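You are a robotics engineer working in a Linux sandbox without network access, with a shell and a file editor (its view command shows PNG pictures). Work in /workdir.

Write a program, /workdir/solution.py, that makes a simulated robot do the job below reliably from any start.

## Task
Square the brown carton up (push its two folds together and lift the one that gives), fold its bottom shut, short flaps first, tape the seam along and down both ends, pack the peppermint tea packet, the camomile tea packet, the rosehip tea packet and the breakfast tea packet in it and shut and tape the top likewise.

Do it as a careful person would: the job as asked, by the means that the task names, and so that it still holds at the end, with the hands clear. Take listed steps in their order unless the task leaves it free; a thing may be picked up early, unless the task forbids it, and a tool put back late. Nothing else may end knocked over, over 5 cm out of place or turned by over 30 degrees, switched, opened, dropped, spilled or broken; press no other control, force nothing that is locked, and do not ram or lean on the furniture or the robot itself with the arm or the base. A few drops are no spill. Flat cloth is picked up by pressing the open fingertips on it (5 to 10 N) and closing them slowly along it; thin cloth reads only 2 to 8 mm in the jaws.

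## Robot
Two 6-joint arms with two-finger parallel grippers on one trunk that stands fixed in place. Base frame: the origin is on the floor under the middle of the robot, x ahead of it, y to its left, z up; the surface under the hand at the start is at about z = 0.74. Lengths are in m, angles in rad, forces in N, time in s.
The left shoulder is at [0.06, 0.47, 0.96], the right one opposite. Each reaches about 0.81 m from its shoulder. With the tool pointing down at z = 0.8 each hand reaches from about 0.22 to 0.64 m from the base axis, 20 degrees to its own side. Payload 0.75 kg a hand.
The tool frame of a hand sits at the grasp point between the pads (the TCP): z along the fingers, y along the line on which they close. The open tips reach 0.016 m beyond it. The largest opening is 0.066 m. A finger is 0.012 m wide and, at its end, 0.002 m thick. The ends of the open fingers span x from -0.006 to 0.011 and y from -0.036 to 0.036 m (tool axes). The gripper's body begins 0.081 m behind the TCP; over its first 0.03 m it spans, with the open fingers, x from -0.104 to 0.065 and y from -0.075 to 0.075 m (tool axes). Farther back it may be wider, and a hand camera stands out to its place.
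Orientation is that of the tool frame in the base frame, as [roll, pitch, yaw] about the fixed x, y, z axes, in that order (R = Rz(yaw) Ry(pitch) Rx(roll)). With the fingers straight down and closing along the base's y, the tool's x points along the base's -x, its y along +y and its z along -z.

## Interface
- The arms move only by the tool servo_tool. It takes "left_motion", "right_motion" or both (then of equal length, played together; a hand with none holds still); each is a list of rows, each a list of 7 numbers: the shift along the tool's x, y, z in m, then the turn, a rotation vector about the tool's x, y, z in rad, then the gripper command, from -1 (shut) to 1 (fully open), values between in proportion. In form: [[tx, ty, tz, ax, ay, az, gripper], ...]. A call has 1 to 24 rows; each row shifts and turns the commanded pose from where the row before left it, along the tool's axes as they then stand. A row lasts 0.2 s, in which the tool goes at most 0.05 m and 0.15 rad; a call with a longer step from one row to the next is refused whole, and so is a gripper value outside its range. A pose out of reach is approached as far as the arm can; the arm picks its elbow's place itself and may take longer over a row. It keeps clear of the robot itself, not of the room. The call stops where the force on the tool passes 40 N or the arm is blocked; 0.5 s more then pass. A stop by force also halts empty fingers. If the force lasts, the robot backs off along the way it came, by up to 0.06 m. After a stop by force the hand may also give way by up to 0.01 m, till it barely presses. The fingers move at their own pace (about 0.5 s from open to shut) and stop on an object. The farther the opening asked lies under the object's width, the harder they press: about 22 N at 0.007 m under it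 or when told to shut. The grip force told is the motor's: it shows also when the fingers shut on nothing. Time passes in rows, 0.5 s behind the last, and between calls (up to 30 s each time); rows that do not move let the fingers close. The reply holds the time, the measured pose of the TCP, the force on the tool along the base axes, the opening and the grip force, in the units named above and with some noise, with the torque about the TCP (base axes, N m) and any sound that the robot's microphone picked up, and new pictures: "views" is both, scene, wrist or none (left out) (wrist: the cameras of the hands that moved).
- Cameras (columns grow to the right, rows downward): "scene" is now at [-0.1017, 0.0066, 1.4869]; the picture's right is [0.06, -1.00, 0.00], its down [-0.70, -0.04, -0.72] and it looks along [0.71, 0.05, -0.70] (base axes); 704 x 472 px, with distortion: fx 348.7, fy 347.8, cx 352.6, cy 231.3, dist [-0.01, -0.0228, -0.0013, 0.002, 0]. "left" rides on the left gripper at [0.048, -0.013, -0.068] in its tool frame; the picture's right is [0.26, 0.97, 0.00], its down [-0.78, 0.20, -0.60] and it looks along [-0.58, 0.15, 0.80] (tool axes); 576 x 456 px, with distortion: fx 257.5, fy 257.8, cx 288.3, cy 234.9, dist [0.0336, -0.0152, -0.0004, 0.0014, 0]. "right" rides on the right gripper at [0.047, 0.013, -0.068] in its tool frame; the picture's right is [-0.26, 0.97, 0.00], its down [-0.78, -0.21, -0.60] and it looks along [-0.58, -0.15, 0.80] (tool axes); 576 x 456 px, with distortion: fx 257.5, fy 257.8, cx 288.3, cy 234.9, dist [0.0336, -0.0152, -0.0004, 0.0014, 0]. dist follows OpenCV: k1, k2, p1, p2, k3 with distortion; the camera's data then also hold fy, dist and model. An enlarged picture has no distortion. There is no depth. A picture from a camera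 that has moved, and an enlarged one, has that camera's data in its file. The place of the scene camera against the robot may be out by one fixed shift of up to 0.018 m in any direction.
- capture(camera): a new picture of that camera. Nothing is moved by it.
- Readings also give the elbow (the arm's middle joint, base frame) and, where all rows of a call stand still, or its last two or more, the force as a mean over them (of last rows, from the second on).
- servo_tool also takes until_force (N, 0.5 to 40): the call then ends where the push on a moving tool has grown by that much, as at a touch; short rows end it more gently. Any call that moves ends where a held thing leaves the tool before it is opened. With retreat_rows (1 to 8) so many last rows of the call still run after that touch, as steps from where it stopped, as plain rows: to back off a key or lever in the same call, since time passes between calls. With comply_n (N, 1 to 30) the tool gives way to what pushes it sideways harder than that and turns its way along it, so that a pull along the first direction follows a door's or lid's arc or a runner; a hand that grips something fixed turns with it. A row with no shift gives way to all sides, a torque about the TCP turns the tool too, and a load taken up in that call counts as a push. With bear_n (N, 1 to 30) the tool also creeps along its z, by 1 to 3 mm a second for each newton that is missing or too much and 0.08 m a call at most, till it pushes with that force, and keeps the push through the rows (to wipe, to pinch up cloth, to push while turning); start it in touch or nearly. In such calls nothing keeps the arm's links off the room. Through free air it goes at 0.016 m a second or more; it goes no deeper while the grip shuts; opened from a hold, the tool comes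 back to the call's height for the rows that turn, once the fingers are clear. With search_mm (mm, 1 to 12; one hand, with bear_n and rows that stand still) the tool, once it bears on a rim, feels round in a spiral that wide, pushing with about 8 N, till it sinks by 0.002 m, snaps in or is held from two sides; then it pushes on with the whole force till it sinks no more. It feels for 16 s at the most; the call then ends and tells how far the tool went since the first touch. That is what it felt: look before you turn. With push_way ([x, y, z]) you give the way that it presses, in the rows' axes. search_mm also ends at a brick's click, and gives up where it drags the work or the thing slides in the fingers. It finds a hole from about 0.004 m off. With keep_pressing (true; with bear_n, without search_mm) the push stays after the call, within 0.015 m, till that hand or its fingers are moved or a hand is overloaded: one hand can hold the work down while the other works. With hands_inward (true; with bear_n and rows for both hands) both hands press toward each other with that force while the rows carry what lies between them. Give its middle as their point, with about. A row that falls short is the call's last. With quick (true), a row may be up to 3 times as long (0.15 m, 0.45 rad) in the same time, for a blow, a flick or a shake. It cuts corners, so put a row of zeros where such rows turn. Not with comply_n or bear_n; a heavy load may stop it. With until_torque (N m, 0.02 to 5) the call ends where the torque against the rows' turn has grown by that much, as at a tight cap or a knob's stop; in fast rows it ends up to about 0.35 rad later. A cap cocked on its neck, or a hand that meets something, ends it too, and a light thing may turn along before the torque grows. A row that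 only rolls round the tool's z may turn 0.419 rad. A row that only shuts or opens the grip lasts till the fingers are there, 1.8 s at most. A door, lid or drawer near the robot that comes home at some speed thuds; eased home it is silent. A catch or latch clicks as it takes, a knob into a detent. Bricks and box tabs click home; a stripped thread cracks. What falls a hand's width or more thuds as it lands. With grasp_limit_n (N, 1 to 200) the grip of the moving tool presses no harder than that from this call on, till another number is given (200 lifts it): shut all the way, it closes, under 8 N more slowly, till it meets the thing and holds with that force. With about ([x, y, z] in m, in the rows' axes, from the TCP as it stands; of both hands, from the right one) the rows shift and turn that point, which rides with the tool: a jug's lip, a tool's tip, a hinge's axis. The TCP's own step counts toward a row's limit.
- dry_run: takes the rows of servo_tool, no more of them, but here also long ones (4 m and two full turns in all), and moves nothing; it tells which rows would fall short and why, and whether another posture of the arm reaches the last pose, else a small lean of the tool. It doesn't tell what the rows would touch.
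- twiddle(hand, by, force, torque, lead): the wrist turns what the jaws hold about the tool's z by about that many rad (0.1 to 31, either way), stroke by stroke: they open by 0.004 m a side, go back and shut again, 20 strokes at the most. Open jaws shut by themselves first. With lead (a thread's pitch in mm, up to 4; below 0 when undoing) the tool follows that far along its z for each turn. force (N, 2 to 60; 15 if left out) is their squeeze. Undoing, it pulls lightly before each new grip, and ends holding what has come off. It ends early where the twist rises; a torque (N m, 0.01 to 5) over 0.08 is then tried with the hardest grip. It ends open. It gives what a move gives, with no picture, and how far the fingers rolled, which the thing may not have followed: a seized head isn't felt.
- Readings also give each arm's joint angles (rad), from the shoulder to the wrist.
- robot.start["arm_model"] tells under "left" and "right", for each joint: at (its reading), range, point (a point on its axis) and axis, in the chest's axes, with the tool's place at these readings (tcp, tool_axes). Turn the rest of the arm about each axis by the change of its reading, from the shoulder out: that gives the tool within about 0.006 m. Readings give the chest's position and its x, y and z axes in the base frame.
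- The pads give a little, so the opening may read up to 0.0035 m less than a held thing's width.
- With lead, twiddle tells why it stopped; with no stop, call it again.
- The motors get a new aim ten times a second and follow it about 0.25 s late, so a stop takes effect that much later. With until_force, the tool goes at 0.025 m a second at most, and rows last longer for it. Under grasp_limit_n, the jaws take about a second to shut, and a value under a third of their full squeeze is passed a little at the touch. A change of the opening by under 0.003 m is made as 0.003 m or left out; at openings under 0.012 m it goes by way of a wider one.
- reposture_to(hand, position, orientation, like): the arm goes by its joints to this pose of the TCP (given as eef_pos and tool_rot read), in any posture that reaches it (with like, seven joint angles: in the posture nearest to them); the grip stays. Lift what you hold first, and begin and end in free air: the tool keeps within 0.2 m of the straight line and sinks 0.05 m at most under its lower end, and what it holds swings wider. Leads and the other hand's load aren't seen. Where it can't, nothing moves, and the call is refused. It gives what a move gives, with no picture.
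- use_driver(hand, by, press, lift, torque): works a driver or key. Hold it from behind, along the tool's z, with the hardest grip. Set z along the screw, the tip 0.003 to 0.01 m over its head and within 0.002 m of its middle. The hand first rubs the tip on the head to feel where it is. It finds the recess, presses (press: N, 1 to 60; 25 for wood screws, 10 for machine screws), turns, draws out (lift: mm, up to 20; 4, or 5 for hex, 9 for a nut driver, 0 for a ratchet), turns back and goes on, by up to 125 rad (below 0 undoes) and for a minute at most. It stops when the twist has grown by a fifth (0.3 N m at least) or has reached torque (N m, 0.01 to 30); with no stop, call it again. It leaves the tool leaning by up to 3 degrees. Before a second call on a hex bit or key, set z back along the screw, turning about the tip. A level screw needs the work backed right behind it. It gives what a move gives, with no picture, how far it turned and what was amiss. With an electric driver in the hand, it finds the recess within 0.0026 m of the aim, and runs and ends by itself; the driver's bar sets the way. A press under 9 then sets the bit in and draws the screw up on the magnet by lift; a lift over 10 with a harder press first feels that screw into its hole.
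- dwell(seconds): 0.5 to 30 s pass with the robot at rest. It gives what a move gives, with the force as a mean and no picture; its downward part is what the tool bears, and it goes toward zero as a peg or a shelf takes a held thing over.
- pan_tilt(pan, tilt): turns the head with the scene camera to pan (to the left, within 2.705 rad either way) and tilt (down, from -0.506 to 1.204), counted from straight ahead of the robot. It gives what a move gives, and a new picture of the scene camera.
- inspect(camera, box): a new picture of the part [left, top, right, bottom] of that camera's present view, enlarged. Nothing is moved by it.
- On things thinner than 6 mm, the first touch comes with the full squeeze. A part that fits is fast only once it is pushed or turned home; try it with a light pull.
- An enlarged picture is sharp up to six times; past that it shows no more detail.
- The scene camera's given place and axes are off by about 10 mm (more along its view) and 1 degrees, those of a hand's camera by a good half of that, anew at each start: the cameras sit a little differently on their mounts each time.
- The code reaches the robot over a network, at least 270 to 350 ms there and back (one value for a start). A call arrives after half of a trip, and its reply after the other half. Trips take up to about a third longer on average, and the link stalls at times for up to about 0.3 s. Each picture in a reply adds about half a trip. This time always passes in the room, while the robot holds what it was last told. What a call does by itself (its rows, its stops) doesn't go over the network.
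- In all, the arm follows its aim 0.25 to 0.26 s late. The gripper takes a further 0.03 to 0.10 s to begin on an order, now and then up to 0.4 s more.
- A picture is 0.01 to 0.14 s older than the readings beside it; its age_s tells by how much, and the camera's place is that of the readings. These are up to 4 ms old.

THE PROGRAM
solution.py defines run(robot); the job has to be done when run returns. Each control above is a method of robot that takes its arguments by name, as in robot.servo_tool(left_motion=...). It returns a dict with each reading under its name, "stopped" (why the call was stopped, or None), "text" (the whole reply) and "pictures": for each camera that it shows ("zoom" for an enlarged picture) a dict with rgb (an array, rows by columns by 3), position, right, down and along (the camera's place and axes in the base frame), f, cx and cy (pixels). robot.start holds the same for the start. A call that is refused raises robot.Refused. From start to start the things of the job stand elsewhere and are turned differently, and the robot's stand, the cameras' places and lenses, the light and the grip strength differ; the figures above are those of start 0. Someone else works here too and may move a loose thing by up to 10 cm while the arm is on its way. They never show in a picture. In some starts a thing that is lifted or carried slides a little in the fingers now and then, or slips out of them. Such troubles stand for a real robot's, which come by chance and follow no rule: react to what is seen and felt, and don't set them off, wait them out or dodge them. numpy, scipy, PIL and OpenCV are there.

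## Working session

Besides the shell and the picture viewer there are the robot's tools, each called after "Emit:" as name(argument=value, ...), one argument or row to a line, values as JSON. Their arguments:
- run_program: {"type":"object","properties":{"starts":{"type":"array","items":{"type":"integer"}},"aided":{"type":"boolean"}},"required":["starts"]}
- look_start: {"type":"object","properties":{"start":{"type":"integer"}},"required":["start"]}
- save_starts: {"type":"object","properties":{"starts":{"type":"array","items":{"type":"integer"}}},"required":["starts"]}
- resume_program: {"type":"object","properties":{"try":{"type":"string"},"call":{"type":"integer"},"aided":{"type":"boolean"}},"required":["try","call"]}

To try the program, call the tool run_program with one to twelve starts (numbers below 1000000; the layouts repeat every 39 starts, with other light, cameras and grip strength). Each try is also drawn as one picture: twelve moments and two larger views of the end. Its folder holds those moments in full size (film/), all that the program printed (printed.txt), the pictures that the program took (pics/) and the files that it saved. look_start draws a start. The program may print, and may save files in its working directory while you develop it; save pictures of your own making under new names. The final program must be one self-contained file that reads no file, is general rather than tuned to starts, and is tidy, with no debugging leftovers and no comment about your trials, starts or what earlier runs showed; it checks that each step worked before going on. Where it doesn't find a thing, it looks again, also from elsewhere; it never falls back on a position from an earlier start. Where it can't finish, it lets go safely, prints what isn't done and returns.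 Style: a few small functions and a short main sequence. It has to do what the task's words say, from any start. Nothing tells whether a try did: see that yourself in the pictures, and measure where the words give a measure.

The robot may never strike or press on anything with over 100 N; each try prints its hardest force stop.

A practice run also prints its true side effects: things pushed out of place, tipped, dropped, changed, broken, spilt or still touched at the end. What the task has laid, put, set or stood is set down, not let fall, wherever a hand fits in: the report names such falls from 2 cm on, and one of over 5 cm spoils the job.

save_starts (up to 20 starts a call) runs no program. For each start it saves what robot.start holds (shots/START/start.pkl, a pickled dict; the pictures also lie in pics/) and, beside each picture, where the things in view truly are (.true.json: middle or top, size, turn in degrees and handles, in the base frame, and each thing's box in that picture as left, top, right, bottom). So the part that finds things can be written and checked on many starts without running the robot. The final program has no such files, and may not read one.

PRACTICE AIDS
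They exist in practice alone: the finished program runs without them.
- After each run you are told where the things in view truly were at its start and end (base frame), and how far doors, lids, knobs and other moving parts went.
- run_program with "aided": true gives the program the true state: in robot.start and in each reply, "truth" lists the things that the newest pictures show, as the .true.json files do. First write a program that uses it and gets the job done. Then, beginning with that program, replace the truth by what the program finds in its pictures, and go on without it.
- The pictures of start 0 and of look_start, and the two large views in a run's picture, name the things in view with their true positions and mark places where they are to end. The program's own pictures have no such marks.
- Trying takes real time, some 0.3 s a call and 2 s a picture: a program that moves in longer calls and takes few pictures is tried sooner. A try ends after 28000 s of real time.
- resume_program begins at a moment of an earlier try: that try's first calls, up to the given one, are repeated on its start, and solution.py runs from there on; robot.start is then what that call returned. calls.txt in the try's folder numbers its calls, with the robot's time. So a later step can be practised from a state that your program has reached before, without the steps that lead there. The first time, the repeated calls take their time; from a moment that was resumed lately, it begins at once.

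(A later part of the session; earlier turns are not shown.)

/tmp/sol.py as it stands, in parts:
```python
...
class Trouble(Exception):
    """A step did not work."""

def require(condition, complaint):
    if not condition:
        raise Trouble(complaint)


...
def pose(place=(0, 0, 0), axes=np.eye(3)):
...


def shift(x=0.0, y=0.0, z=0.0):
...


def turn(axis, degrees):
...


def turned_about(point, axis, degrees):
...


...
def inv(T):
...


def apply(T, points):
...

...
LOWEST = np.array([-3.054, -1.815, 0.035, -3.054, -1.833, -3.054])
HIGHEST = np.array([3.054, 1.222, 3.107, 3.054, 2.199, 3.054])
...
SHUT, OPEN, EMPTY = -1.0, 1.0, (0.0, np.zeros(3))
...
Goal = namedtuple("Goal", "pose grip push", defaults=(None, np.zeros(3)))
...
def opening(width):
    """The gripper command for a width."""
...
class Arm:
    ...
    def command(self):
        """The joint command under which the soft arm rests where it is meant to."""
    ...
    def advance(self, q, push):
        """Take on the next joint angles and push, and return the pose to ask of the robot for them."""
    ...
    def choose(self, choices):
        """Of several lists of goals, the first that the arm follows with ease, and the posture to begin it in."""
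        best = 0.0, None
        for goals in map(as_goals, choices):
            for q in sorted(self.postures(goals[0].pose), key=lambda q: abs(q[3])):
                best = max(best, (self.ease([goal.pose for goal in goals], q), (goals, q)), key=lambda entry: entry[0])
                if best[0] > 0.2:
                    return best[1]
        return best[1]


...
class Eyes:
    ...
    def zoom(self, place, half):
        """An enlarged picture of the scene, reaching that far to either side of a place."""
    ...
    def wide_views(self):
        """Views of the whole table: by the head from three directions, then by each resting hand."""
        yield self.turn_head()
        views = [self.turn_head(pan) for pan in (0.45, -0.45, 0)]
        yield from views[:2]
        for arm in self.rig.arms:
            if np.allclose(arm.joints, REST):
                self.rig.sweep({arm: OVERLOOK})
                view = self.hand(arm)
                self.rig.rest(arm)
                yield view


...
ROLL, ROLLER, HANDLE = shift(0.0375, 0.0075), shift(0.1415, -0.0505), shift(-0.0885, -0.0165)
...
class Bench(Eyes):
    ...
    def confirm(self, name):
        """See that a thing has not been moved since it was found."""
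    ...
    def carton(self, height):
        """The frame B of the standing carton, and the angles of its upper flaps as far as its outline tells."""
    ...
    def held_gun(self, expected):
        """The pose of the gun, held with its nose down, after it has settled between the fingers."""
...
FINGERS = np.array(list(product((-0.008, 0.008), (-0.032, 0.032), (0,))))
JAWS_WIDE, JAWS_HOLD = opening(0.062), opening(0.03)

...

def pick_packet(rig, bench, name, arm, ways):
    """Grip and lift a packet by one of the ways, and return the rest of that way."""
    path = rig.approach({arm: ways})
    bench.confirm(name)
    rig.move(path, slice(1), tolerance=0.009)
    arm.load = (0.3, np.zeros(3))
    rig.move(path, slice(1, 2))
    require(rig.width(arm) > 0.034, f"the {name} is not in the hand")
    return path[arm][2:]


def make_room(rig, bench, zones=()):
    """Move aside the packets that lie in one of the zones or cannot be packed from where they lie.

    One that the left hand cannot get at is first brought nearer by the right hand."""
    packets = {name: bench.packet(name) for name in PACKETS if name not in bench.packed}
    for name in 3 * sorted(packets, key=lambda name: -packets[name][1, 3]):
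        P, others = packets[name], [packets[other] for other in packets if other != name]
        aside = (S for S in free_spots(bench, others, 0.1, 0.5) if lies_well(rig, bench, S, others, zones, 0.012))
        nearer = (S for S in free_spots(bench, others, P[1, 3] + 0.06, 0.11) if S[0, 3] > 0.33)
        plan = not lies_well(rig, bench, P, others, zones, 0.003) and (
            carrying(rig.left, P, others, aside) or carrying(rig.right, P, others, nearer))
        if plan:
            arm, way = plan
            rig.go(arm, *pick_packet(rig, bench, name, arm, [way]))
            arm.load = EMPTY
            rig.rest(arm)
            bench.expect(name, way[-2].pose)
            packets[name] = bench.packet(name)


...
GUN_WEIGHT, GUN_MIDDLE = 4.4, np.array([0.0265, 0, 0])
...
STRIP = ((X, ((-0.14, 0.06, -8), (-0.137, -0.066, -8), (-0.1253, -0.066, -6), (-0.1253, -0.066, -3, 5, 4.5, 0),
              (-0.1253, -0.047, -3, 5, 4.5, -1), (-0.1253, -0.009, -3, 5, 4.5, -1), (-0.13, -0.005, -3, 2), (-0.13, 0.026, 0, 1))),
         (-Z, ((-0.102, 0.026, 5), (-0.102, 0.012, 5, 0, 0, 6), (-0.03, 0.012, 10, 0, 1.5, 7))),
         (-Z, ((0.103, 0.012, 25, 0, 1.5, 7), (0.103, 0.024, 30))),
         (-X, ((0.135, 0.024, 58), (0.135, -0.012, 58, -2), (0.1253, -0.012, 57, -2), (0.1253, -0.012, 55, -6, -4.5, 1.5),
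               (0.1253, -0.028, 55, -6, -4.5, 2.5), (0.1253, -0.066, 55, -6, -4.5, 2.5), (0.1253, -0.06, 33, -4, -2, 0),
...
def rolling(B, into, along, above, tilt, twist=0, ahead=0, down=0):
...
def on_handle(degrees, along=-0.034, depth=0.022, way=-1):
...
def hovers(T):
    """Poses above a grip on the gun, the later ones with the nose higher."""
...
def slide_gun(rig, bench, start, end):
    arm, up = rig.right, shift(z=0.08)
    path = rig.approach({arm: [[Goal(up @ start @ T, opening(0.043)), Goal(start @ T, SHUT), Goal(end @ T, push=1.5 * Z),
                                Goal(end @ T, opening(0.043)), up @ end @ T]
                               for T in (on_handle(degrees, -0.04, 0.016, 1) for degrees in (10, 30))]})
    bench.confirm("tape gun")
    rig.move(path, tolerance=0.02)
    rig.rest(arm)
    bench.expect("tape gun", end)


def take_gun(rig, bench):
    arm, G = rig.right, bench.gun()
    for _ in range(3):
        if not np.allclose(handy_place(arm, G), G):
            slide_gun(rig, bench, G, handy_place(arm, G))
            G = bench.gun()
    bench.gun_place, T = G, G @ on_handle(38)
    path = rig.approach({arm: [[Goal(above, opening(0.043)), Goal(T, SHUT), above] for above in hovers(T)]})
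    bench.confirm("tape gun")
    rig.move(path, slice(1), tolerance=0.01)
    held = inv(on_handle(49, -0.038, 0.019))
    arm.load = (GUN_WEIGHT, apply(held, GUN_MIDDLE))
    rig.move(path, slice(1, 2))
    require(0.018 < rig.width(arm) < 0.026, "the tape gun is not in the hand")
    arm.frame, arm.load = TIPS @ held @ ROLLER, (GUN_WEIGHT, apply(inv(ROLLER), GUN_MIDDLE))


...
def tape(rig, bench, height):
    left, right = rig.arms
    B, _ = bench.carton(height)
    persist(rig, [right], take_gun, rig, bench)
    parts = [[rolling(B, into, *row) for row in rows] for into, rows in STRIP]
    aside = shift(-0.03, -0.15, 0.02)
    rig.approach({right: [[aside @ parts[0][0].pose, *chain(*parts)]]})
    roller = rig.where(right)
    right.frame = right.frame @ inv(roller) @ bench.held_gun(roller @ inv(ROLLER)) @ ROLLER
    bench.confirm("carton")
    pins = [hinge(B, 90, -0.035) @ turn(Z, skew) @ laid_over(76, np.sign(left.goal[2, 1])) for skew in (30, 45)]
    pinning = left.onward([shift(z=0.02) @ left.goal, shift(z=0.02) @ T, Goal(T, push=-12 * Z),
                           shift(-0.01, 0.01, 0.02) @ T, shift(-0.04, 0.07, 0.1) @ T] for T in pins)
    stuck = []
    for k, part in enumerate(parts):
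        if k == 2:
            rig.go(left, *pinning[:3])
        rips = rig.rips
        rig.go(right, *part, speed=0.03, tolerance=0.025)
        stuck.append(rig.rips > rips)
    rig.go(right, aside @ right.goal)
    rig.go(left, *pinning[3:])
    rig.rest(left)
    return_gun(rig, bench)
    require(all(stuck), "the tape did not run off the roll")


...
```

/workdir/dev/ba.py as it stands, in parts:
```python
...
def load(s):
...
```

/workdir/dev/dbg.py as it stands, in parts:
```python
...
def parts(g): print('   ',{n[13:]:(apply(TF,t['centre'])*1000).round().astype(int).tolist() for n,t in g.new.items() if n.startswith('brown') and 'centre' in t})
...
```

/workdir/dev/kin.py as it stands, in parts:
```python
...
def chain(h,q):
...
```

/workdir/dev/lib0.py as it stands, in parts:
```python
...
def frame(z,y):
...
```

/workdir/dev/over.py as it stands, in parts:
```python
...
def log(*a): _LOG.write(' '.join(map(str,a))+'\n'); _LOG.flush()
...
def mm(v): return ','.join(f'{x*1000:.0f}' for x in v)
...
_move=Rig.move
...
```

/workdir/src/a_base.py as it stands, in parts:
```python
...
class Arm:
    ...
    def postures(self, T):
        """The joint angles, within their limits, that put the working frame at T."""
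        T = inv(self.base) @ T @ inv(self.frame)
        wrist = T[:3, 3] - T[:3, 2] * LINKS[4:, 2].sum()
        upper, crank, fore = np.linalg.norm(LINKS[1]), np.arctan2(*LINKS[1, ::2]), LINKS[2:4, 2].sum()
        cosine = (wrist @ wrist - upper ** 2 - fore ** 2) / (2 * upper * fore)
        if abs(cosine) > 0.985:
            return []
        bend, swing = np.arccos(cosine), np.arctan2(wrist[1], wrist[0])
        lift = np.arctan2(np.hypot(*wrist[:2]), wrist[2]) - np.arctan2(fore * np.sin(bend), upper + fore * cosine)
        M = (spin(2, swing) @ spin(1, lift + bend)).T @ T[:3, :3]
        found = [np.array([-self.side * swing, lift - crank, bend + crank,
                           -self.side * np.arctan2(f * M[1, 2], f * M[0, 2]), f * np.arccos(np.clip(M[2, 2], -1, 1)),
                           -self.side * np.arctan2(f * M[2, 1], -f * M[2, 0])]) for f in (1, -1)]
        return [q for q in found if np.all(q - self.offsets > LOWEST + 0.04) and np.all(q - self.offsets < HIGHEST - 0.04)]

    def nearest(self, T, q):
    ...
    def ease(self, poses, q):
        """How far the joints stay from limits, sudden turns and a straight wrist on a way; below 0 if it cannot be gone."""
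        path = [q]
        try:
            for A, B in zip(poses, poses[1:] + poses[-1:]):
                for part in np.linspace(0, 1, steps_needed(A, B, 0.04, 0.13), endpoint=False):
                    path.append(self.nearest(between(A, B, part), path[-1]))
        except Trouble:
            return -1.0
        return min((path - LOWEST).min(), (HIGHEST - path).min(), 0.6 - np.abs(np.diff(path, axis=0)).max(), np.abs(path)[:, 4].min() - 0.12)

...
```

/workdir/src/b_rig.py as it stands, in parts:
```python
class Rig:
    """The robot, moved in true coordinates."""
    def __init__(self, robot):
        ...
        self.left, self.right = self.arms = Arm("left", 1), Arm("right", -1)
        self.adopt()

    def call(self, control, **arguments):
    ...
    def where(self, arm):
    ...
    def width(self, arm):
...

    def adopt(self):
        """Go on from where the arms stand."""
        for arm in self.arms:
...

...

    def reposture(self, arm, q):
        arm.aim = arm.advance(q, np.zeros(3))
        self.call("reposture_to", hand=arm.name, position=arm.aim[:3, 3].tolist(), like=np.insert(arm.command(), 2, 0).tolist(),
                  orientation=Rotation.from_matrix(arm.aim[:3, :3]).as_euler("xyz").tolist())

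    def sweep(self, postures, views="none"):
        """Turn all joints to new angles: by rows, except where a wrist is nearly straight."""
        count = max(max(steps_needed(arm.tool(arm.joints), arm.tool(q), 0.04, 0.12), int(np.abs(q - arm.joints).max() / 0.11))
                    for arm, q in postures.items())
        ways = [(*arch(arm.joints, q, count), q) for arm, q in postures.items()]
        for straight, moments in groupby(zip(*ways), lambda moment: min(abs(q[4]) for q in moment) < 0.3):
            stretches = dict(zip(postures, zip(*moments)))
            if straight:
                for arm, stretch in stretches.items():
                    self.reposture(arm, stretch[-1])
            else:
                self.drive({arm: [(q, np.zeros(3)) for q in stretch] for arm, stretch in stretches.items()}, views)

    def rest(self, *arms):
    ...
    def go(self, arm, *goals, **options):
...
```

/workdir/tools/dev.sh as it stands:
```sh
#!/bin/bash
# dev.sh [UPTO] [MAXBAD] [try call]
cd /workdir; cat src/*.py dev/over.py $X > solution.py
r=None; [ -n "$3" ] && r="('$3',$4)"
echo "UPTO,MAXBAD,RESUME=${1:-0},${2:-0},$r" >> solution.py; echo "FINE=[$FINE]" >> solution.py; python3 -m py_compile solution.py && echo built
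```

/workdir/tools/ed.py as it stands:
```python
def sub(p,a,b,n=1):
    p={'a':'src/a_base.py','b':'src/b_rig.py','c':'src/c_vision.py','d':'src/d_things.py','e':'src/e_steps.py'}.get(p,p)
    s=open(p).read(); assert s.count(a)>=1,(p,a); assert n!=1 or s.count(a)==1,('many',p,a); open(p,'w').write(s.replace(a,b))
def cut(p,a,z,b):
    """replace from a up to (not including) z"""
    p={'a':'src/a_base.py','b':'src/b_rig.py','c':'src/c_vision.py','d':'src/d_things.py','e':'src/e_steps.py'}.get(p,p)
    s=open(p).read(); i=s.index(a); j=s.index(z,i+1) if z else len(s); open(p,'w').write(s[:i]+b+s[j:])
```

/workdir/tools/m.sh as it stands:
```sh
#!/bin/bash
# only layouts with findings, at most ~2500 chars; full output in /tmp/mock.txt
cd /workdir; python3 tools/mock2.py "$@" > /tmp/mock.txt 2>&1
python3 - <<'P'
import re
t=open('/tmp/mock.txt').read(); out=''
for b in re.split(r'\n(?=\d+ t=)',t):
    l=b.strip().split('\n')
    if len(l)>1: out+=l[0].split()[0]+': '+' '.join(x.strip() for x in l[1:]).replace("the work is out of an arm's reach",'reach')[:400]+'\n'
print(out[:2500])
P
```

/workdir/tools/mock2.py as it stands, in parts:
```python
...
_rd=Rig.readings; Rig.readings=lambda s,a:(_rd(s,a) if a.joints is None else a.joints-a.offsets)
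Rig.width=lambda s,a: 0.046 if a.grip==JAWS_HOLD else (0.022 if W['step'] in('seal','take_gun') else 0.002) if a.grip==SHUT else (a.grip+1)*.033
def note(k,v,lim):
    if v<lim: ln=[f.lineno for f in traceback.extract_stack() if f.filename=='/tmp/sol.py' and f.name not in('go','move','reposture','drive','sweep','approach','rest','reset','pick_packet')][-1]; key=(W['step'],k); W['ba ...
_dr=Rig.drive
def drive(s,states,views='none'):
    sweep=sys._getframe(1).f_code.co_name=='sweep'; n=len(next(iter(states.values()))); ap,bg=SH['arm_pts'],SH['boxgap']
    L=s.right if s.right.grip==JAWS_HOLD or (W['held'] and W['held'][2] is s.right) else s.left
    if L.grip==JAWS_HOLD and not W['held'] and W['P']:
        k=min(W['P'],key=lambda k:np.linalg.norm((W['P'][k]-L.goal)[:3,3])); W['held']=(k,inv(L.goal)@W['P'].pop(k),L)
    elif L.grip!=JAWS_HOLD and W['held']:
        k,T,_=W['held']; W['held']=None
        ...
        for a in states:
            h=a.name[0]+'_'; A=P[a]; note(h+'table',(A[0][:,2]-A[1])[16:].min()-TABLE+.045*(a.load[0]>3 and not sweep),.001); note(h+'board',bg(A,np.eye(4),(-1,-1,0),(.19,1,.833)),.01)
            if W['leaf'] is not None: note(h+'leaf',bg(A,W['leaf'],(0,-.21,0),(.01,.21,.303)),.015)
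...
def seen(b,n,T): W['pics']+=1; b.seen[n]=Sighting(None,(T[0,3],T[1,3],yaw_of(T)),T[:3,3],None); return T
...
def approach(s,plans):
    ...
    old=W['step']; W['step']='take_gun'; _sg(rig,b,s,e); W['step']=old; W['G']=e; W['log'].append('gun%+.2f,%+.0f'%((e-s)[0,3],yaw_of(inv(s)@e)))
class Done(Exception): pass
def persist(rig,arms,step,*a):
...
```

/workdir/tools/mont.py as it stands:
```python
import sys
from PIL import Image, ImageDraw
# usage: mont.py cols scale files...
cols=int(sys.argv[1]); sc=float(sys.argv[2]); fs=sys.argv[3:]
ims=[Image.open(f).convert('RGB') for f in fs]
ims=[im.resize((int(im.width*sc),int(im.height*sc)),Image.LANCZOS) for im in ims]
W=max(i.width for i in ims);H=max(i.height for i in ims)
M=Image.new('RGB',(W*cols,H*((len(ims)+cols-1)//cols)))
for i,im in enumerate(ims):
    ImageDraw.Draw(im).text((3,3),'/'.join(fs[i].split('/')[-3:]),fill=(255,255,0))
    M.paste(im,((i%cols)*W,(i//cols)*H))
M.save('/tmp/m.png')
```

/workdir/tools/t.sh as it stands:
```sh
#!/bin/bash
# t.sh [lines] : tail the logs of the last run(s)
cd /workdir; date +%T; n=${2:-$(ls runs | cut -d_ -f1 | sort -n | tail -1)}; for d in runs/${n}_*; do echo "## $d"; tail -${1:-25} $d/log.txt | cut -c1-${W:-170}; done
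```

View /tmp/m.png

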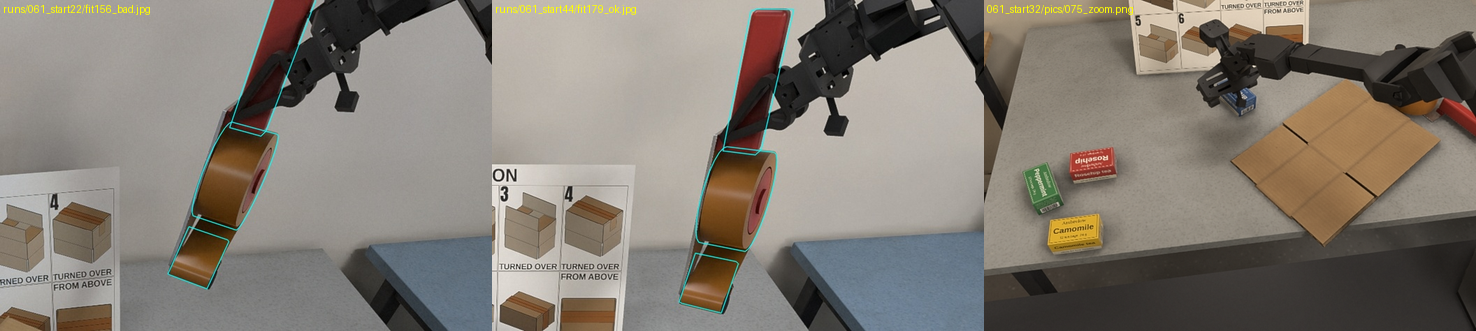

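```bash
cd /workdir && python3 tools/mont.py 3 0.55 runs/061_start32/fit033_ok.jpg $(ls runs/061_start32/pics/*zoom.png | tail -2); grep -n "breakfast" runs/061_start32/log.txt | cut -c1-120; tail -4 runs/061_start32/calls.txt
```

```text
9:[33] see packet ('breakfast tea',) 616,-102,27  true 613,-90,30.0 
56 159.0 s servo_tool
57 159.4 s inspect
58 161.6 s servo_tool
59 162.0 s inspect
```

View /tmp/m.png

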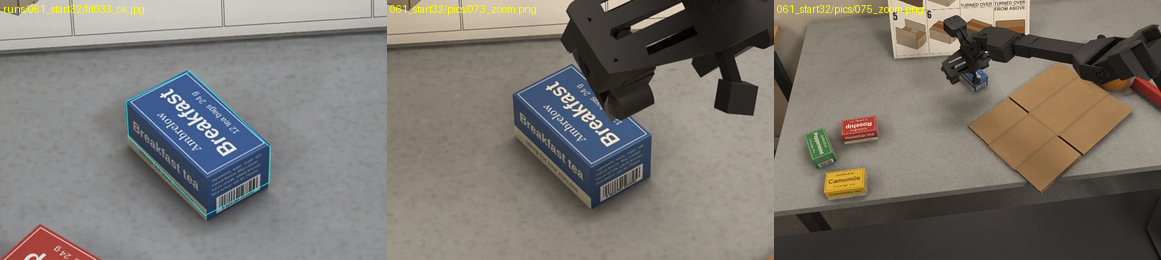

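```bash
cd /workdir
python3 - <<'E'
exec(open('tools/ed.py').read())
sub('a','key=lambda q: abs(q[3])):','key=lambda q: -q[4]):')
sub('b','''            if straight:
                for arm, stretch in stretches.items():
                    self.reposture(arm, stretch[-1])
            else:
                self.drive(''','''            if not (straight and all(self.reposture(arm, stretch[-1]) for arm, stretch in stretches.items())):
                self.drive(''')
cut('b','    def reposture(','    def sweep(','''    def reposture(self, arm, q):
        """Have the robot itself turn the joints to new angles, and tell whether it did."""
        before = arm.joints, arm.aim
        arm.aim = arm.advance(q, np.zeros(3))
        try:
            self.call("reposture_to", hand=arm.name, position=arm.aim[:3, 3].tolist(), like=np.insert(arm.command(), 2, 0).tolist(),
                      orientation=Rotation.from_matrix(arm.aim[:3, :3]).as_euler("xyz").tolist())
        except Refusal:
            arm.joints, arm.aim = before
            return False
        return True

''')
sub('b','''            self.adopt()
            raise Trouble(f"{control} was refused: {refusal}")''','''            raise Refusal(f"{control} was refused: {refusal}")''')
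sub('a','''def require(''','''class Refusal(Trouble):
    """The robot refused a call."""


def require(''')
sub('e','JAWS_WIDE, JAWS_HOLD = opening(0.062), opening(0.03)','WIDE = opening(0.062)')
sub('e','JAWS_WIDE','WIDE',0); sub('e','JAWS_HOLD','SHUT',0)
cut('e','def pick_packet','def make_room','''def grasp(rig, bench, name, arm, ways):
    """Shut the hand on a thing by one of the ways, if the thing has stayed in place, and return the rest of that way."""
    grip, *rest = rig.approach({arm: ways})[arm]
    bench.confirm(name)
    rig.go(arm, grip.pose, tolerance=0.01)
    bench.confirm(name)
    rig.go(arm, grip)
    require(rig.holds(arm), f"the {name} is not in the hand")
    return rest


def pick_packet(rig, bench, name, arm, ways):
    lifted, *rest = grasp(rig, bench, name, arm, ways)
    arm.load = (0.3, np.zeros(3))
    rig.go(arm, lifted)
    require(0.034 < rig.width(arm) < 0.054, f"the {name} does not sit in the hand")
    return rest


''')
sub('b','''    def adopt(self):''','''    def holds(self, arm):
        return arm.grip == SHUT and self.width(arm) > 0.001

    def adopt(self):''')
cut('e','    path = rig.approach({arm: [[Goal(up @ start @ T','    rig.rest(arm)','''    ways = [[Goal(up @ start @ T, opening(0.043)), Goal(start @ T, SHUT), Goal(end @ T, push=1.5 * Z), Goal(end @ T, opening(0.043)), up @ end @ T]
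            for T in (on_handle(degrees, -0.04, 0.016, 1) for degrees in (10, 30))]
    rig.go(arm, *grasp(rig, bench, "tape gun", arm, ways), tolerance=0.02)
''')
cut('e','    path = rig.approach({arm: [[Goal(above, opening(0.043))','    require(0.018','''    way_up = grasp(rig, bench, "tape gun", arm, [[Goal(above, opening(0.043)), Goal(T, SHUT), above] for above in hovers(T)])
    held = inv(on_handle(49, -0.038, 0.019))
    arm.load = (GUN_WEIGHT, apply(held, GUN_MIDDLE))
    rig.go(arm, *way_up)
''')
sub('e','"the tape gun is not in the hand"','"the tape gun does not sit in the hand"')
sub('e','''    aside = shift(-0.03, -0.15, 0.02)
    rig.approach({right: [[aside @ parts[0][0].pose, *chain(*parts)]]})''','''    rig.approach({right: [[shift(-0.03, -0.15, -0.04) @ parts[0][0].pose, *chain(*parts)]]})''')
sub('e','rig.go(right, aside @ right.goal)','rig.go(right, shift(-0.03, -0.15, 0.02) @ right.goal)')
m='tools/mock2.py'
cut(m,'Rig.width=','def note',"Rig.width=lambda s,a: 0.046 if a.load[0]==.3 else (0.022 if W['step'] in('seal','take_gun') else 0.002) if a.grip==SHUT else (a.grip+1)*.033\n")
sub(m,"s.right.grip==JAWS_HOLD","s.right.load[0]==.3"); sub(m,"L.grip==JAWS_HOLD","L.load[0]==.3 and L.grip==SHUT"); sub(m,"L.grip!=JAWS_HOLD","L.grip!=SHUT")
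sub(m,"class Done(","_rp=Rig.reposture\ndef rp(s,a,q):\n    if q[4]*a.joints[4]<0: W['log'].append('x'+a.name[0]+W['step'][:4])\n    return _rp(s,a,q)\nRig.reposture=rp\nclass Done(")
sub(m,"'pick_packet')","'pick_packet','grasp')"); sub(m,"(.19,1,.833)),.01)","(.19,1,.833)),.006)")
E
tools/m.sh; grep -oE " x[lr][a-z_]+" /tmp/mock.txt | sort | uniq -c
```

```text
15: seal:r_leaf=7@1223
22: seal:r_leaf=10@1223
32: FAIL lay_ready () the work is out of the left arm's reach [915, 884, 321, 328, 360, 177, 25] ep, rig, bench, *arguments) File "/workdir/tools/mock2.py", line 86, in persist try: return (calibrate if step.__name__=='calibrate' else step)(*a) File "/tmp/sol.py", line 942, in square_up flat = lay_ready(rig, bench) File "/tmp/sol.py", line 915, in lay_ready make_room(rig, bench, zones + [(F @ middle, 

     64  xlsqua
     76  xlturn
     76  xrturn
```

```bash
cd /workdir && python3 - <<'E'
exec(open('tools/ed.py').read())
sub('a','''        return min((path - LOWEST).min(), (HIGHEST - path).min(), 0.6 - np.abs(np.diff(path, axis=0)).max(), np.abs(path)[:, 4].min() - 0.12)''','''        _, _, elbow, _, wrist, _ = np.abs(path).min(0)
        return min(self.leeway(path) - 0.01, elbow - 0.41, wrist - 0.12, 0.6 - np.abs(np.diff(path, axis=0)).max())''')
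sub('a','''        return [q for q in found if np.all(q - self.offsets > LOWEST + 0.04) and np.all(q - self.offsets < HIGHEST - 0.04)]
''','''        return [q for q in found if self.leeway(q) > 0]

    def leeway(self, q):
        return np.minimum(q - self.offsets - LOWEST, HIGHEST + self.offsets - q).min() - 0.04
''')
sub('a','"""How far the joints stay from limits, sudden turns and a straight wrist on a way;','"""How far a way keeps the joints from limits, sudden turns and straightening;')
E
tools/m.sh
cat > /tmp/x1.py <<'E'
def mark(rig,bench,k):
    pickle.dump(dict(k=k,arms=[x.__dict__ for x in rig.arms],bench={**{k:v for k,v in bench.__dict__.items() if k!='rig'},'seen':{k:tuple(v) for k,v in bench.seen.items()}}),open(f"st{D['n']}.pkl",'wb')); log('MARK',D['n'])
def gunpose(rig,B):
    t=D['new'].get('red tape gun'); W=rig.where(rig.right)@inv(ROLLER)
    if not t: return ''
    c,h=apply(inv(W),t['centre']),apply(inv(W),t['handles'][0])-(-.0935,-.0165,0); r=c+(c-h)*1.51
    return f"c={mm(c)} droop={np.degrees((h[2]-c[2])/.0935):.1f} roller dz={r[2]*1000:.0f}"
def probe(rig,bench):
    B=bench.B; R=rig.right
    def at(along,above,lat,down=0,skew=4):
        g=rolling(B@shift(0,lat-.016),-Z,along,above,8,0,0,down); return g._replace(pose=turned_about(g.pose[:3,3],B[:3,0],skew-4)@g.pose)
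    rig.go(R,rolling(B,X,-.14,.06,-8),at(-.1,.03,.016))
    for along,skew,lats in ((-.1,4,(-8,-4,0,4,8,12,16,20)),(-.075,4,(58,52,46,40,34,28,22,16)),(-.05,10,(0,5,10,15,20)),(-.025,10,(58,52,46,40,34,28))):
        for lat in lats:
            n=rig.rips; l=lat/1000; _move(rig,{R:[at(along,.02,l,0,skew),at(along,.012,l,7,skew),at(along+.008,.012,l,7,skew)]},speed=.03,tolerance=1)
            log(along,skew,lat,'RIP' if rig.rips>n else '-','lat',mm(apply(inv(B),rig.where(R)[:3,3])[1:]),gunpose(rig,B)); hit=rig.rips>n
            _move(rig,{R:[at(along+.008,.02,l,0,skew)]},tolerance=1)
            if hit: break
    bench.zoom(B[:3,3],.2); raise Done
def tape(rig,bench,height):
    left,right=rig.arms; B,_=bench.carton(height); take_gun(rig,bench)
    parts=[[rolling(B,into,*row) for row in rows] for into,rows in STRIP]
    rig.approach({right:[[shift(-0.03,-0.15,-.04)@parts[0][0].pose,*chain(*parts)]]}); roller=rig.where(right)
    right.frame=right.frame@inv(roller)@bench.held_gun(roller@inv(ROLLER))@ROLLER; bench.B=B; mark(rig,bench,8); probe(rig,bench)
E
cp /tmp/x1.py dev/x1.py; X=dev/x1.py tools/dev.sh 0 0 061_start44 137
```

```text
15: seal:r_leaf=7@1227
22: seal:r_leaf=10@1227
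32: FAIL lay_ready () the work is out of the left arm's reach [919, 888, 325, 332, 364, 180, 25] ep, rig, bench, *arguments) File "/workdir/tools/mock2.py", line 86, in persist try: return (calibrate if step.__name__=='calibrate' else step)(*a) File "/tmp/sol.py", line 946, in square_up flat = lay_ready(rig, bench) File "/tmp/sol.py", line 919, in lay_ready make_room(rig, bench, zones + [(F @ middle, 

built
```

Emit:
resume_program(
  try="061_start44",
  call=137,
  aided=true,
)

```text
start 44: the program ran to its end; ended at 519 s after 81 calls; force stops 0; side effects: tea carton back bottom is still touched; tape gun is still touched; picture: runs/062_start44/film.png
truly, at the start (base frame, m): brown carton middle [0.383, -0.083, 0.742], turned -3.0 degrees; peppermint tea packet middle [0.292, 0.18, 0.759], turned -120.0 degrees; brown carton inside top [0.381, -0.125, 0.818], turned -3.0 degrees; camomile tea packet middle [0.42, 0.395, 0.759], turned -38.0 degrees; rosehip tea packet middle [0.413, 0.156, 0.759], turned 14.0 degrees; breakfast tea packet middle [0.58, 0.198, 0.759], turned 91.0 degrees; brown carton left wall middle [0.348, -0.081, 0.748], turned to 2.0 degrees (shut 90.0, open 0.0); brown carton left top flap middle [0.352, 0.001, 0.748], turned to 0.0 degrees (shut 90.0, open 0.0); brown carton left bottom flap middle [0.344, -0.164, 0.748], turned to 0.0 degrees (shut 90.0, open 0.0); brown carton front top flap middle [0.387, 0.003, 0.742], turned to 0.0 degrees (shut 90.0, open 0.0); brown carton front bottom flap middle [0.379, -0.169, 0.742], turned to 0.0 degrees (shut 90.0, open 0.0); brown carton back wall middle [0.533, -0.09, 0.751], turned to 178.0 degrees (shut 90.0, open 0.0); brown carton back top flap middle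 [0.537, -0.004, 0.751], turned to 0.0 degrees (shut 90.0, open 0.0); brown carton back bottom flap middle [0.529, -0.176, 0.751], turned to 0.0 degrees (shut 90.0, open 0.0); brown carton right top flap middle [0.572, -0.009, 0.744], turned to -0.0 degrees (shut 90.0, open 0.0)
truly, at the end (base frame, m): brown carton middle [0.432, -0.056, 0.864], turned 140.0 degrees; peppermint tea packet middle [0.377, 0.449, 0.759], turned 90.0 degrees; brown carton inside top [0.383, -0.115, 0.906], turned 140.0 degrees; camomile tea packet middle [0.301, 0.345, 0.759], turned 91.0 degrees; rosehip tea packet middle [0.453, 0.462, 0.759], turned -90.0 degrees; breakfast tea packet middle [0.58, 0.198, 0.759], turned 91.0 degrees; brown carton right bottom flap middle [0.323, -0.067, 0.908], turned to 90.0 degrees (shut 90.0, open 0.0); brown carton right wall middle [0.295, -0.041, 0.864], turned to 87.4 degrees (shut 90.0, open 0.0); red tape gun middle [0.416, -0.143, 1.078], turned 12.0 degrees; brown carton back bottom flap middle [0.353, -0.14, 0.912], turned to 90.3 degrees (shut 90.0, open 0.0); brown carton front bottom flap middle [0.408, -0.086, 0.912], turned to 90.3 degrees (shut 90.0, open 0.0); brown carton back wall middle [0.328, -0.17, 0.864], turned to 92.6 degrees (shut 90.0, open 0.0); brown carton right top flap middle [0.295, -0.041, 0.781], turned to -0.0 degrees (shut 90.0, open 0.0); brown carton left bottom flap middle [0.437, -0.159, 0.908], turned to 90.0 degrees (shut 90.0, open 0.0); brown carton back top flap middle [0.327, -0.17, 0.778], turned to -1.6 degrees (shut 90.0, open 0.0); brown carton front top flap middle [0.431, -0.058, 0.778], turned to 2.7 degrees (shut 90.0, open 0.0)
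truly, parts that move: brown carton left wall turns from 90 (shut) to 0 (open) degrees: 2 at the start, 2 to 135 on the way, 87.4 at the end; brown carton left top flap turns from 90 (shut) to 0 (open) degrees: 0 at the start, 0 to 0 on the way, 0 at the end; brown carton left bottom flap turns from 90 (shut) to 0 (open) degrees: 0 at the start, 0 to 102.2 on the way, 90 at the end; brown carton front top flap turns from 90 (shut) to 0 (open) degrees: 0 at the start, -0.7 to 5.9 on the way, 2.7 at the end; brown carton front bottom flap turns from 90 (shut) to 0 (open) degrees: 0 at the start, -1.5 to 90.6 on the way, 90.3 at the end; brown carton back wall turns from 90 (shut) to 0 (open) degrees: 178 at the start, 45 to 178 on the way, 92.6 at the end; brown carton back top flap turns from 90 (shut) to 0 (open) degrees: 0 at the start, -3.2 to 1.9 on the way, -1.6 at the end; brown carton back bottom flap turns from 90 (shut) to 0 (open) degrees: 0 at the start, -1.5 to 90.3 on the way, 90.3 at the end
```

```bash
cd /workdir && W=130 tools/t.sh 32
```

```text
06:40:55
## runs/062_start44
[161] see carton  381,-119,-38 (90, 90, 90, 90)  box 433,-56,864,140.0,t90 bb90 bt-3 bw93 fb88 ft4 lb90 lw87 rb90 rw87
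[162] see gun  406,-399,9  true 406,-396,9.0 
[165] L1178/1169/860 r:367,-418,752 e=-2,3,-1 w=43 F=2,1,2 | box 433,-56,864,140.0,t90 bb90 bt-3 bw93 fb88 ft4 lb90 lw87
[168] L1178/1169/862 r:367,-419,752 e=-1,2,-1 w=22 F=0,-1,5 
[171] L1178/1169 r:376,-432,831 e=-2,-1,-2 w=43 F=-0,-1,-4 
[173] see gun  407,-398,26  true 408,-395,26.0 
[177] L1181/860 r:384,-427,746 e=0,-0,-1 w=43 F=-1,-1,3 | box 433,-56,864,140.0,t90 bb90 bt-2 bw93 fb88 ft4 lb90 lw87
[180] L1181/862 r:385,-427,746 e=2,0,-1 w=22 F=-3,0,4 
[181] L1184 r:384,-427,837 e=1,0,0 w=22 F=4,-0,-9 
[184] held gun -5,-0,5 [-0.  -3.3  0. ] ('true c', '-1,-4,-3', 'h', '-1,-4,-3')
MARK 184
[185] L r:469,-169,941 e=0,0,-4 w=22 F=7,3,-1 | box 433,-56,864,140.0,t90 bb90 bt-2 bw93 fb88 ft3 lb90 lw87
   [186] >> ['heard: rip']
-0.1 4 -8 RIP lat -11,17 c=-2,-4,-3 droop=0.3 roller dz=-4
-0.075 4 58 - lat 55,17 c=-1,-4,-3 droop=-0.2 roller dz=-2
-0.075 4 52 - lat 48,17 c=-2,-5,-3 droop=-0.4 roller dz=-2
-0.075 4 46 - lat 43,17 c=-1,-5,-3 droop=0.0 roller dz=-3
-0.075 4 40 - lat 37,16 c=-2,-4,-2 droop=-0.2 roller dz=-2
-0.075 4 34 - lat 32,17 c=-2,-5,-2 droop=-0.4 roller dz=-1
-0.075 4 28 - lat 26,18 c=-1,-4,-2 droop=-0.2 roller dz=-2
-0.075 4 22 - lat 19,17 c=-1,-4,-2 droop=-0.7 roller dz=-0
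   [202] >> ['heard: rip']
-0.075 4 16 RIP lat 13,17 c=-1,-5,-2 droop=-0.3 roller dz=-2
   [204] >> ['heard: rip']
-0.05 10 0 RIP lat -2,19 c=-1,-4,-2 droop=-0.3 roller dz=-2
-0.025 10 58 - lat 58,19 c=-1,-4,-1 droop=-0.9 roller dz=1
-0.025 10 52 - lat 51,20 c=-1,-4,-1 droop=-0.8 roller dz=1
-0.025 10 46 - lat 45,19 c=-1,-5,-2 droop=-0.3 roller dz=-1
-0.025 10 40 - lat 39,20 c=-0,-5,-1 droop=-1.0 roller dz=1
-0.025 10 34 - lat 31,19 c=-1,-4,-2 droop=-0.8 roller dz=0
-0.025 10 28 - lat 26,19 c=-1,-5,-2 droop=-0.4 roller dz=-1
END 218
```

```bash
cd /workdir && cat >> dev/x1.py <<'E'
def probe(rig,bench):
    B=bench.B; left,R=rig.arms
    def at(into,lat,skew,*row):
        g=rolling(B@shift(0,lat-.016),into,*row); return g._replace(pose=turned_about(g.pose[:3,3],(B@turn(Z,180))[:3,:3]@np.cross(Y,into),skew-4)@g.pose)
    def scan(name,into,skew,lats,off,on):
        for lat in lats:
            n=rig.rips; l=lat/1000; _move(rig,{R:[at(into,l,skew,*r) for r in (off,*on)]},speed=.03,tolerance=1); hit=rig.rips>n
            if hit or lat==lats[-1]: log(name,'skew',skew,'from',lats[0],'RIP at' if hit else 'none to',lat,'pos',mm(apply(inv(B),rig.where(R)[:3,3])),gunpose(rig,B))
            _move(rig,{R:[at(into,l,skew,*off)]},tolerance=1)
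            if hit: break
    rig.go(R,rolling(B,X,-.14,.06,-8))
    for z,lats in ((-.052,range(-42,10,6)),(-.032,range(42,-10,-6))):
        scan('far',X,4,lats,(-.134,z,-8),[(-.1253,z,-3,5,4.5,0),(-.1253,z+.006,-3,5,4.5,-1)])
    rig.go(R,rolling(B,X,-.135,.03,-8),at(-Z,0,4,-.1,.03,8))
    for a,skew,lats in ((-.1,4,range(-42,10,6)),(-.075,-6,range(-42,10,6)),(-.05,-6,range(42,-10,-6))):
        scan('top',-Z,skew,lats,(a,.02,8),[(a,.012,8,0,0,7),(a+.008,.012,8,0,0,7)])
    bench.zoom(B[:3,3],.2); raise Done
def seal(rig,bench,h): probe(rig,bench)
E
X=dev/x1.py tools/dev.sh 0 0 062_start44 184
```

```text
built
```

Emit:
resume_program(
  try="062_start44",
  call=184,
  aided=true,
)

```text
start 44: the program ran to its end; ended at 472 s after 6 calls; force stops 0; side effects: tea carton front bottom is still touched; tape gun is still touched; picture: runs/063_start44/film.png
truly, at the start (base frame, m): brown carton middle [0.383, -0.083, 0.742], turned -3.0 degrees; peppermint tea packet middle [0.292, 0.18, 0.759], turned -120.0 degrees; brown carton inside top [0.381, -0.125, 0.818], turned -3.0 degrees; camomile tea packet middle [0.42, 0.395, 0.759], turned -38.0 degrees; rosehip tea packet middle [0.413, 0.156, 0.759], turned 14.0 degrees; breakfast tea packet middle [0.58, 0.198, 0.759], turned 91.0 degrees; brown carton left wall middle [0.348, -0.081, 0.748], turned to 2.0 degrees (shut 90.0, open 0.0); brown carton left top flap middle [0.352, 0.001, 0.748], turned to 0.0 degrees (shut 90.0, open 0.0); brown carton left bottom flap middle [0.344, -0.164, 0.748], turned to 0.0 degrees (shut 90.0, open 0.0); brown carton front top flap middle [0.387, 0.003, 0.742], turned to 0.0 degrees (shut 90.0, open 0.0); brown carton front bottom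 flap middle [0.379, -0.169, 0.742], turned to 0.0 degrees (shut 90.0, open 0.0); brown carton back wall middle [0.533, -0.09, 0.751], turned to 178.0 degrees (shut 90.0, open 0.0); brown carton back top flap middle [0.537, -0.004, 0.751], turned to 0.0 degrees (shut 90.0, open 0.0); brown carton back bottom flap middle [0.529, -0.176, 0.751], turned to 0.0 degrees (shut 90.0, open 0.0); brown carton right top flap middle [0.572, -0.009, 0.744], turned to -0.0 degrees (shut 90.0, open 0.0)
truly, at the end (base frame, m): brown carton middle [0.427, -0.056, 0.864], turned 139.0 degrees; peppermint tea packet middle [0.377, 0.449, 0.759], turned 90.0 degrees; camomile tea packet middle [0.301, 0.345, 0.759], turned 91.0 degrees; rosehip tea packet middle [0.453, 0.462, 0.759], turned -90.0 degrees; breakfast tea packet middle [0.58, 0.198, 0.759], turned 91.0 degrees; brown carton right bottom flap middle [0.318, -0.064, 0.908], turned to 90.0 degrees (shut 90.0, open 0.0); red tape gun middle [0.519, -0.39, 1.074], turned 158.0 degrees; brown carton right wall middle [0.29, -0.038, 0.864], turned to 87.6 degrees (shut 90.0, open 0.0); brown carton front bottom flap middle [0.402, -0.084, 0.912], turned to 90.3 degrees (shut 90.0, open 0.0); brown carton back bottom flap middle [0.342, -0.145, 0.935], turned to 52.6 degrees (shut 90.0, open 0.0); brown carton right top flap middle [0.29, -0.038, 0.781], turned to -0.0 degrees (shut 90.0, open 0.0); brown carton back wall middle [0.322, -0.168, 0.864], turned to 92.4 degrees (shut 90.0, open 0.0); brown carton left bottom flap middle [0.431, -0.159, 0.908], turned to 90.0 degrees (shut 90.0, open 0.0); brown carton back top flap middle [0.323, -0.166, 0.778], turned to 2.5 degrees (shut 90.0, open 0.0); brown carton left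 wall middle [0.459, -0.185, 0.864], turned to 87.6 degrees (shut 90.0, open 0.0); leaflet middle [0.742, -0.166, 0.873], turned -96.0 degrees
truly, parts that move: brown carton left wall turns from 90 (shut) to 0 (open) degrees: 2 at the start, 2 to 87.7 on the way, 87.6 at the end; brown carton left top flap turns from 90 (shut) to 0 (open) degrees: 0 at the start, 0 to 0 on the way, 0 at the end; brown carton left bottom flap turns from 90 (shut) to 0 (open) degrees: 0 at the start, 0 to 102.2 on the way, 90 at the end; brown carton front top flap turns from 90 (shut) to 0 (open) degrees: 0 at the start, 0 to 5.9 on the way, 0.1 at the end; brown carton front bottom flap turns from 90 (shut) to 0 (open) degrees: 0 at the start, -1.5 to 90.6 on the way, 90.3 at the end; brown carton back wall turns from 90 (shut) to 0 (open) degrees: 178 at the start, 92.3 to 178 on the way, 92.4 at the end; brown carton back top flap turns from 90 (shut) to 0 (open) degrees: 0 at the start, -3.2 to 2.5 on the way, 2.5 at the end; brown carton back bottom flap turns from 90 (shut) to 0 (open) degrees: 0 at the start, -1.5 to 90.3 on the way, 52.6 at the end
```

```bash
cd /workdir && W=130 tools/t.sh 32
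```

```text
06:45:20
## runs/063_start44
=== 8 seal (0.908,) call 184 t=458.6
[185] see carton  381,-119,-39 (90, 90, 90, 90)  box 433,-56,864,140.0,t90 bb90 bt-2 bw93 fb88 ft4 lb90 rb90 rw87
[187] L1113 l:309,-84,927 e=-5,-2,-2 w=0 F=4,-7,1 | box 429,-55,866,140.0,t90 bb80 bw92 fb80 ft2 lb89 rb90 rw88
[189] L1114 l:333,-43,914 e=1,3,-1 w=0 F=1,1,10 | box 427,-56,864,139.0,t90 bb53 bt2 bw92 fb90 lb90 rb90 rw88
TROUBLE at [1440, 1321, 1117, 318, 25]
Trouble("the work is out of an arm's reach")
END 190
```

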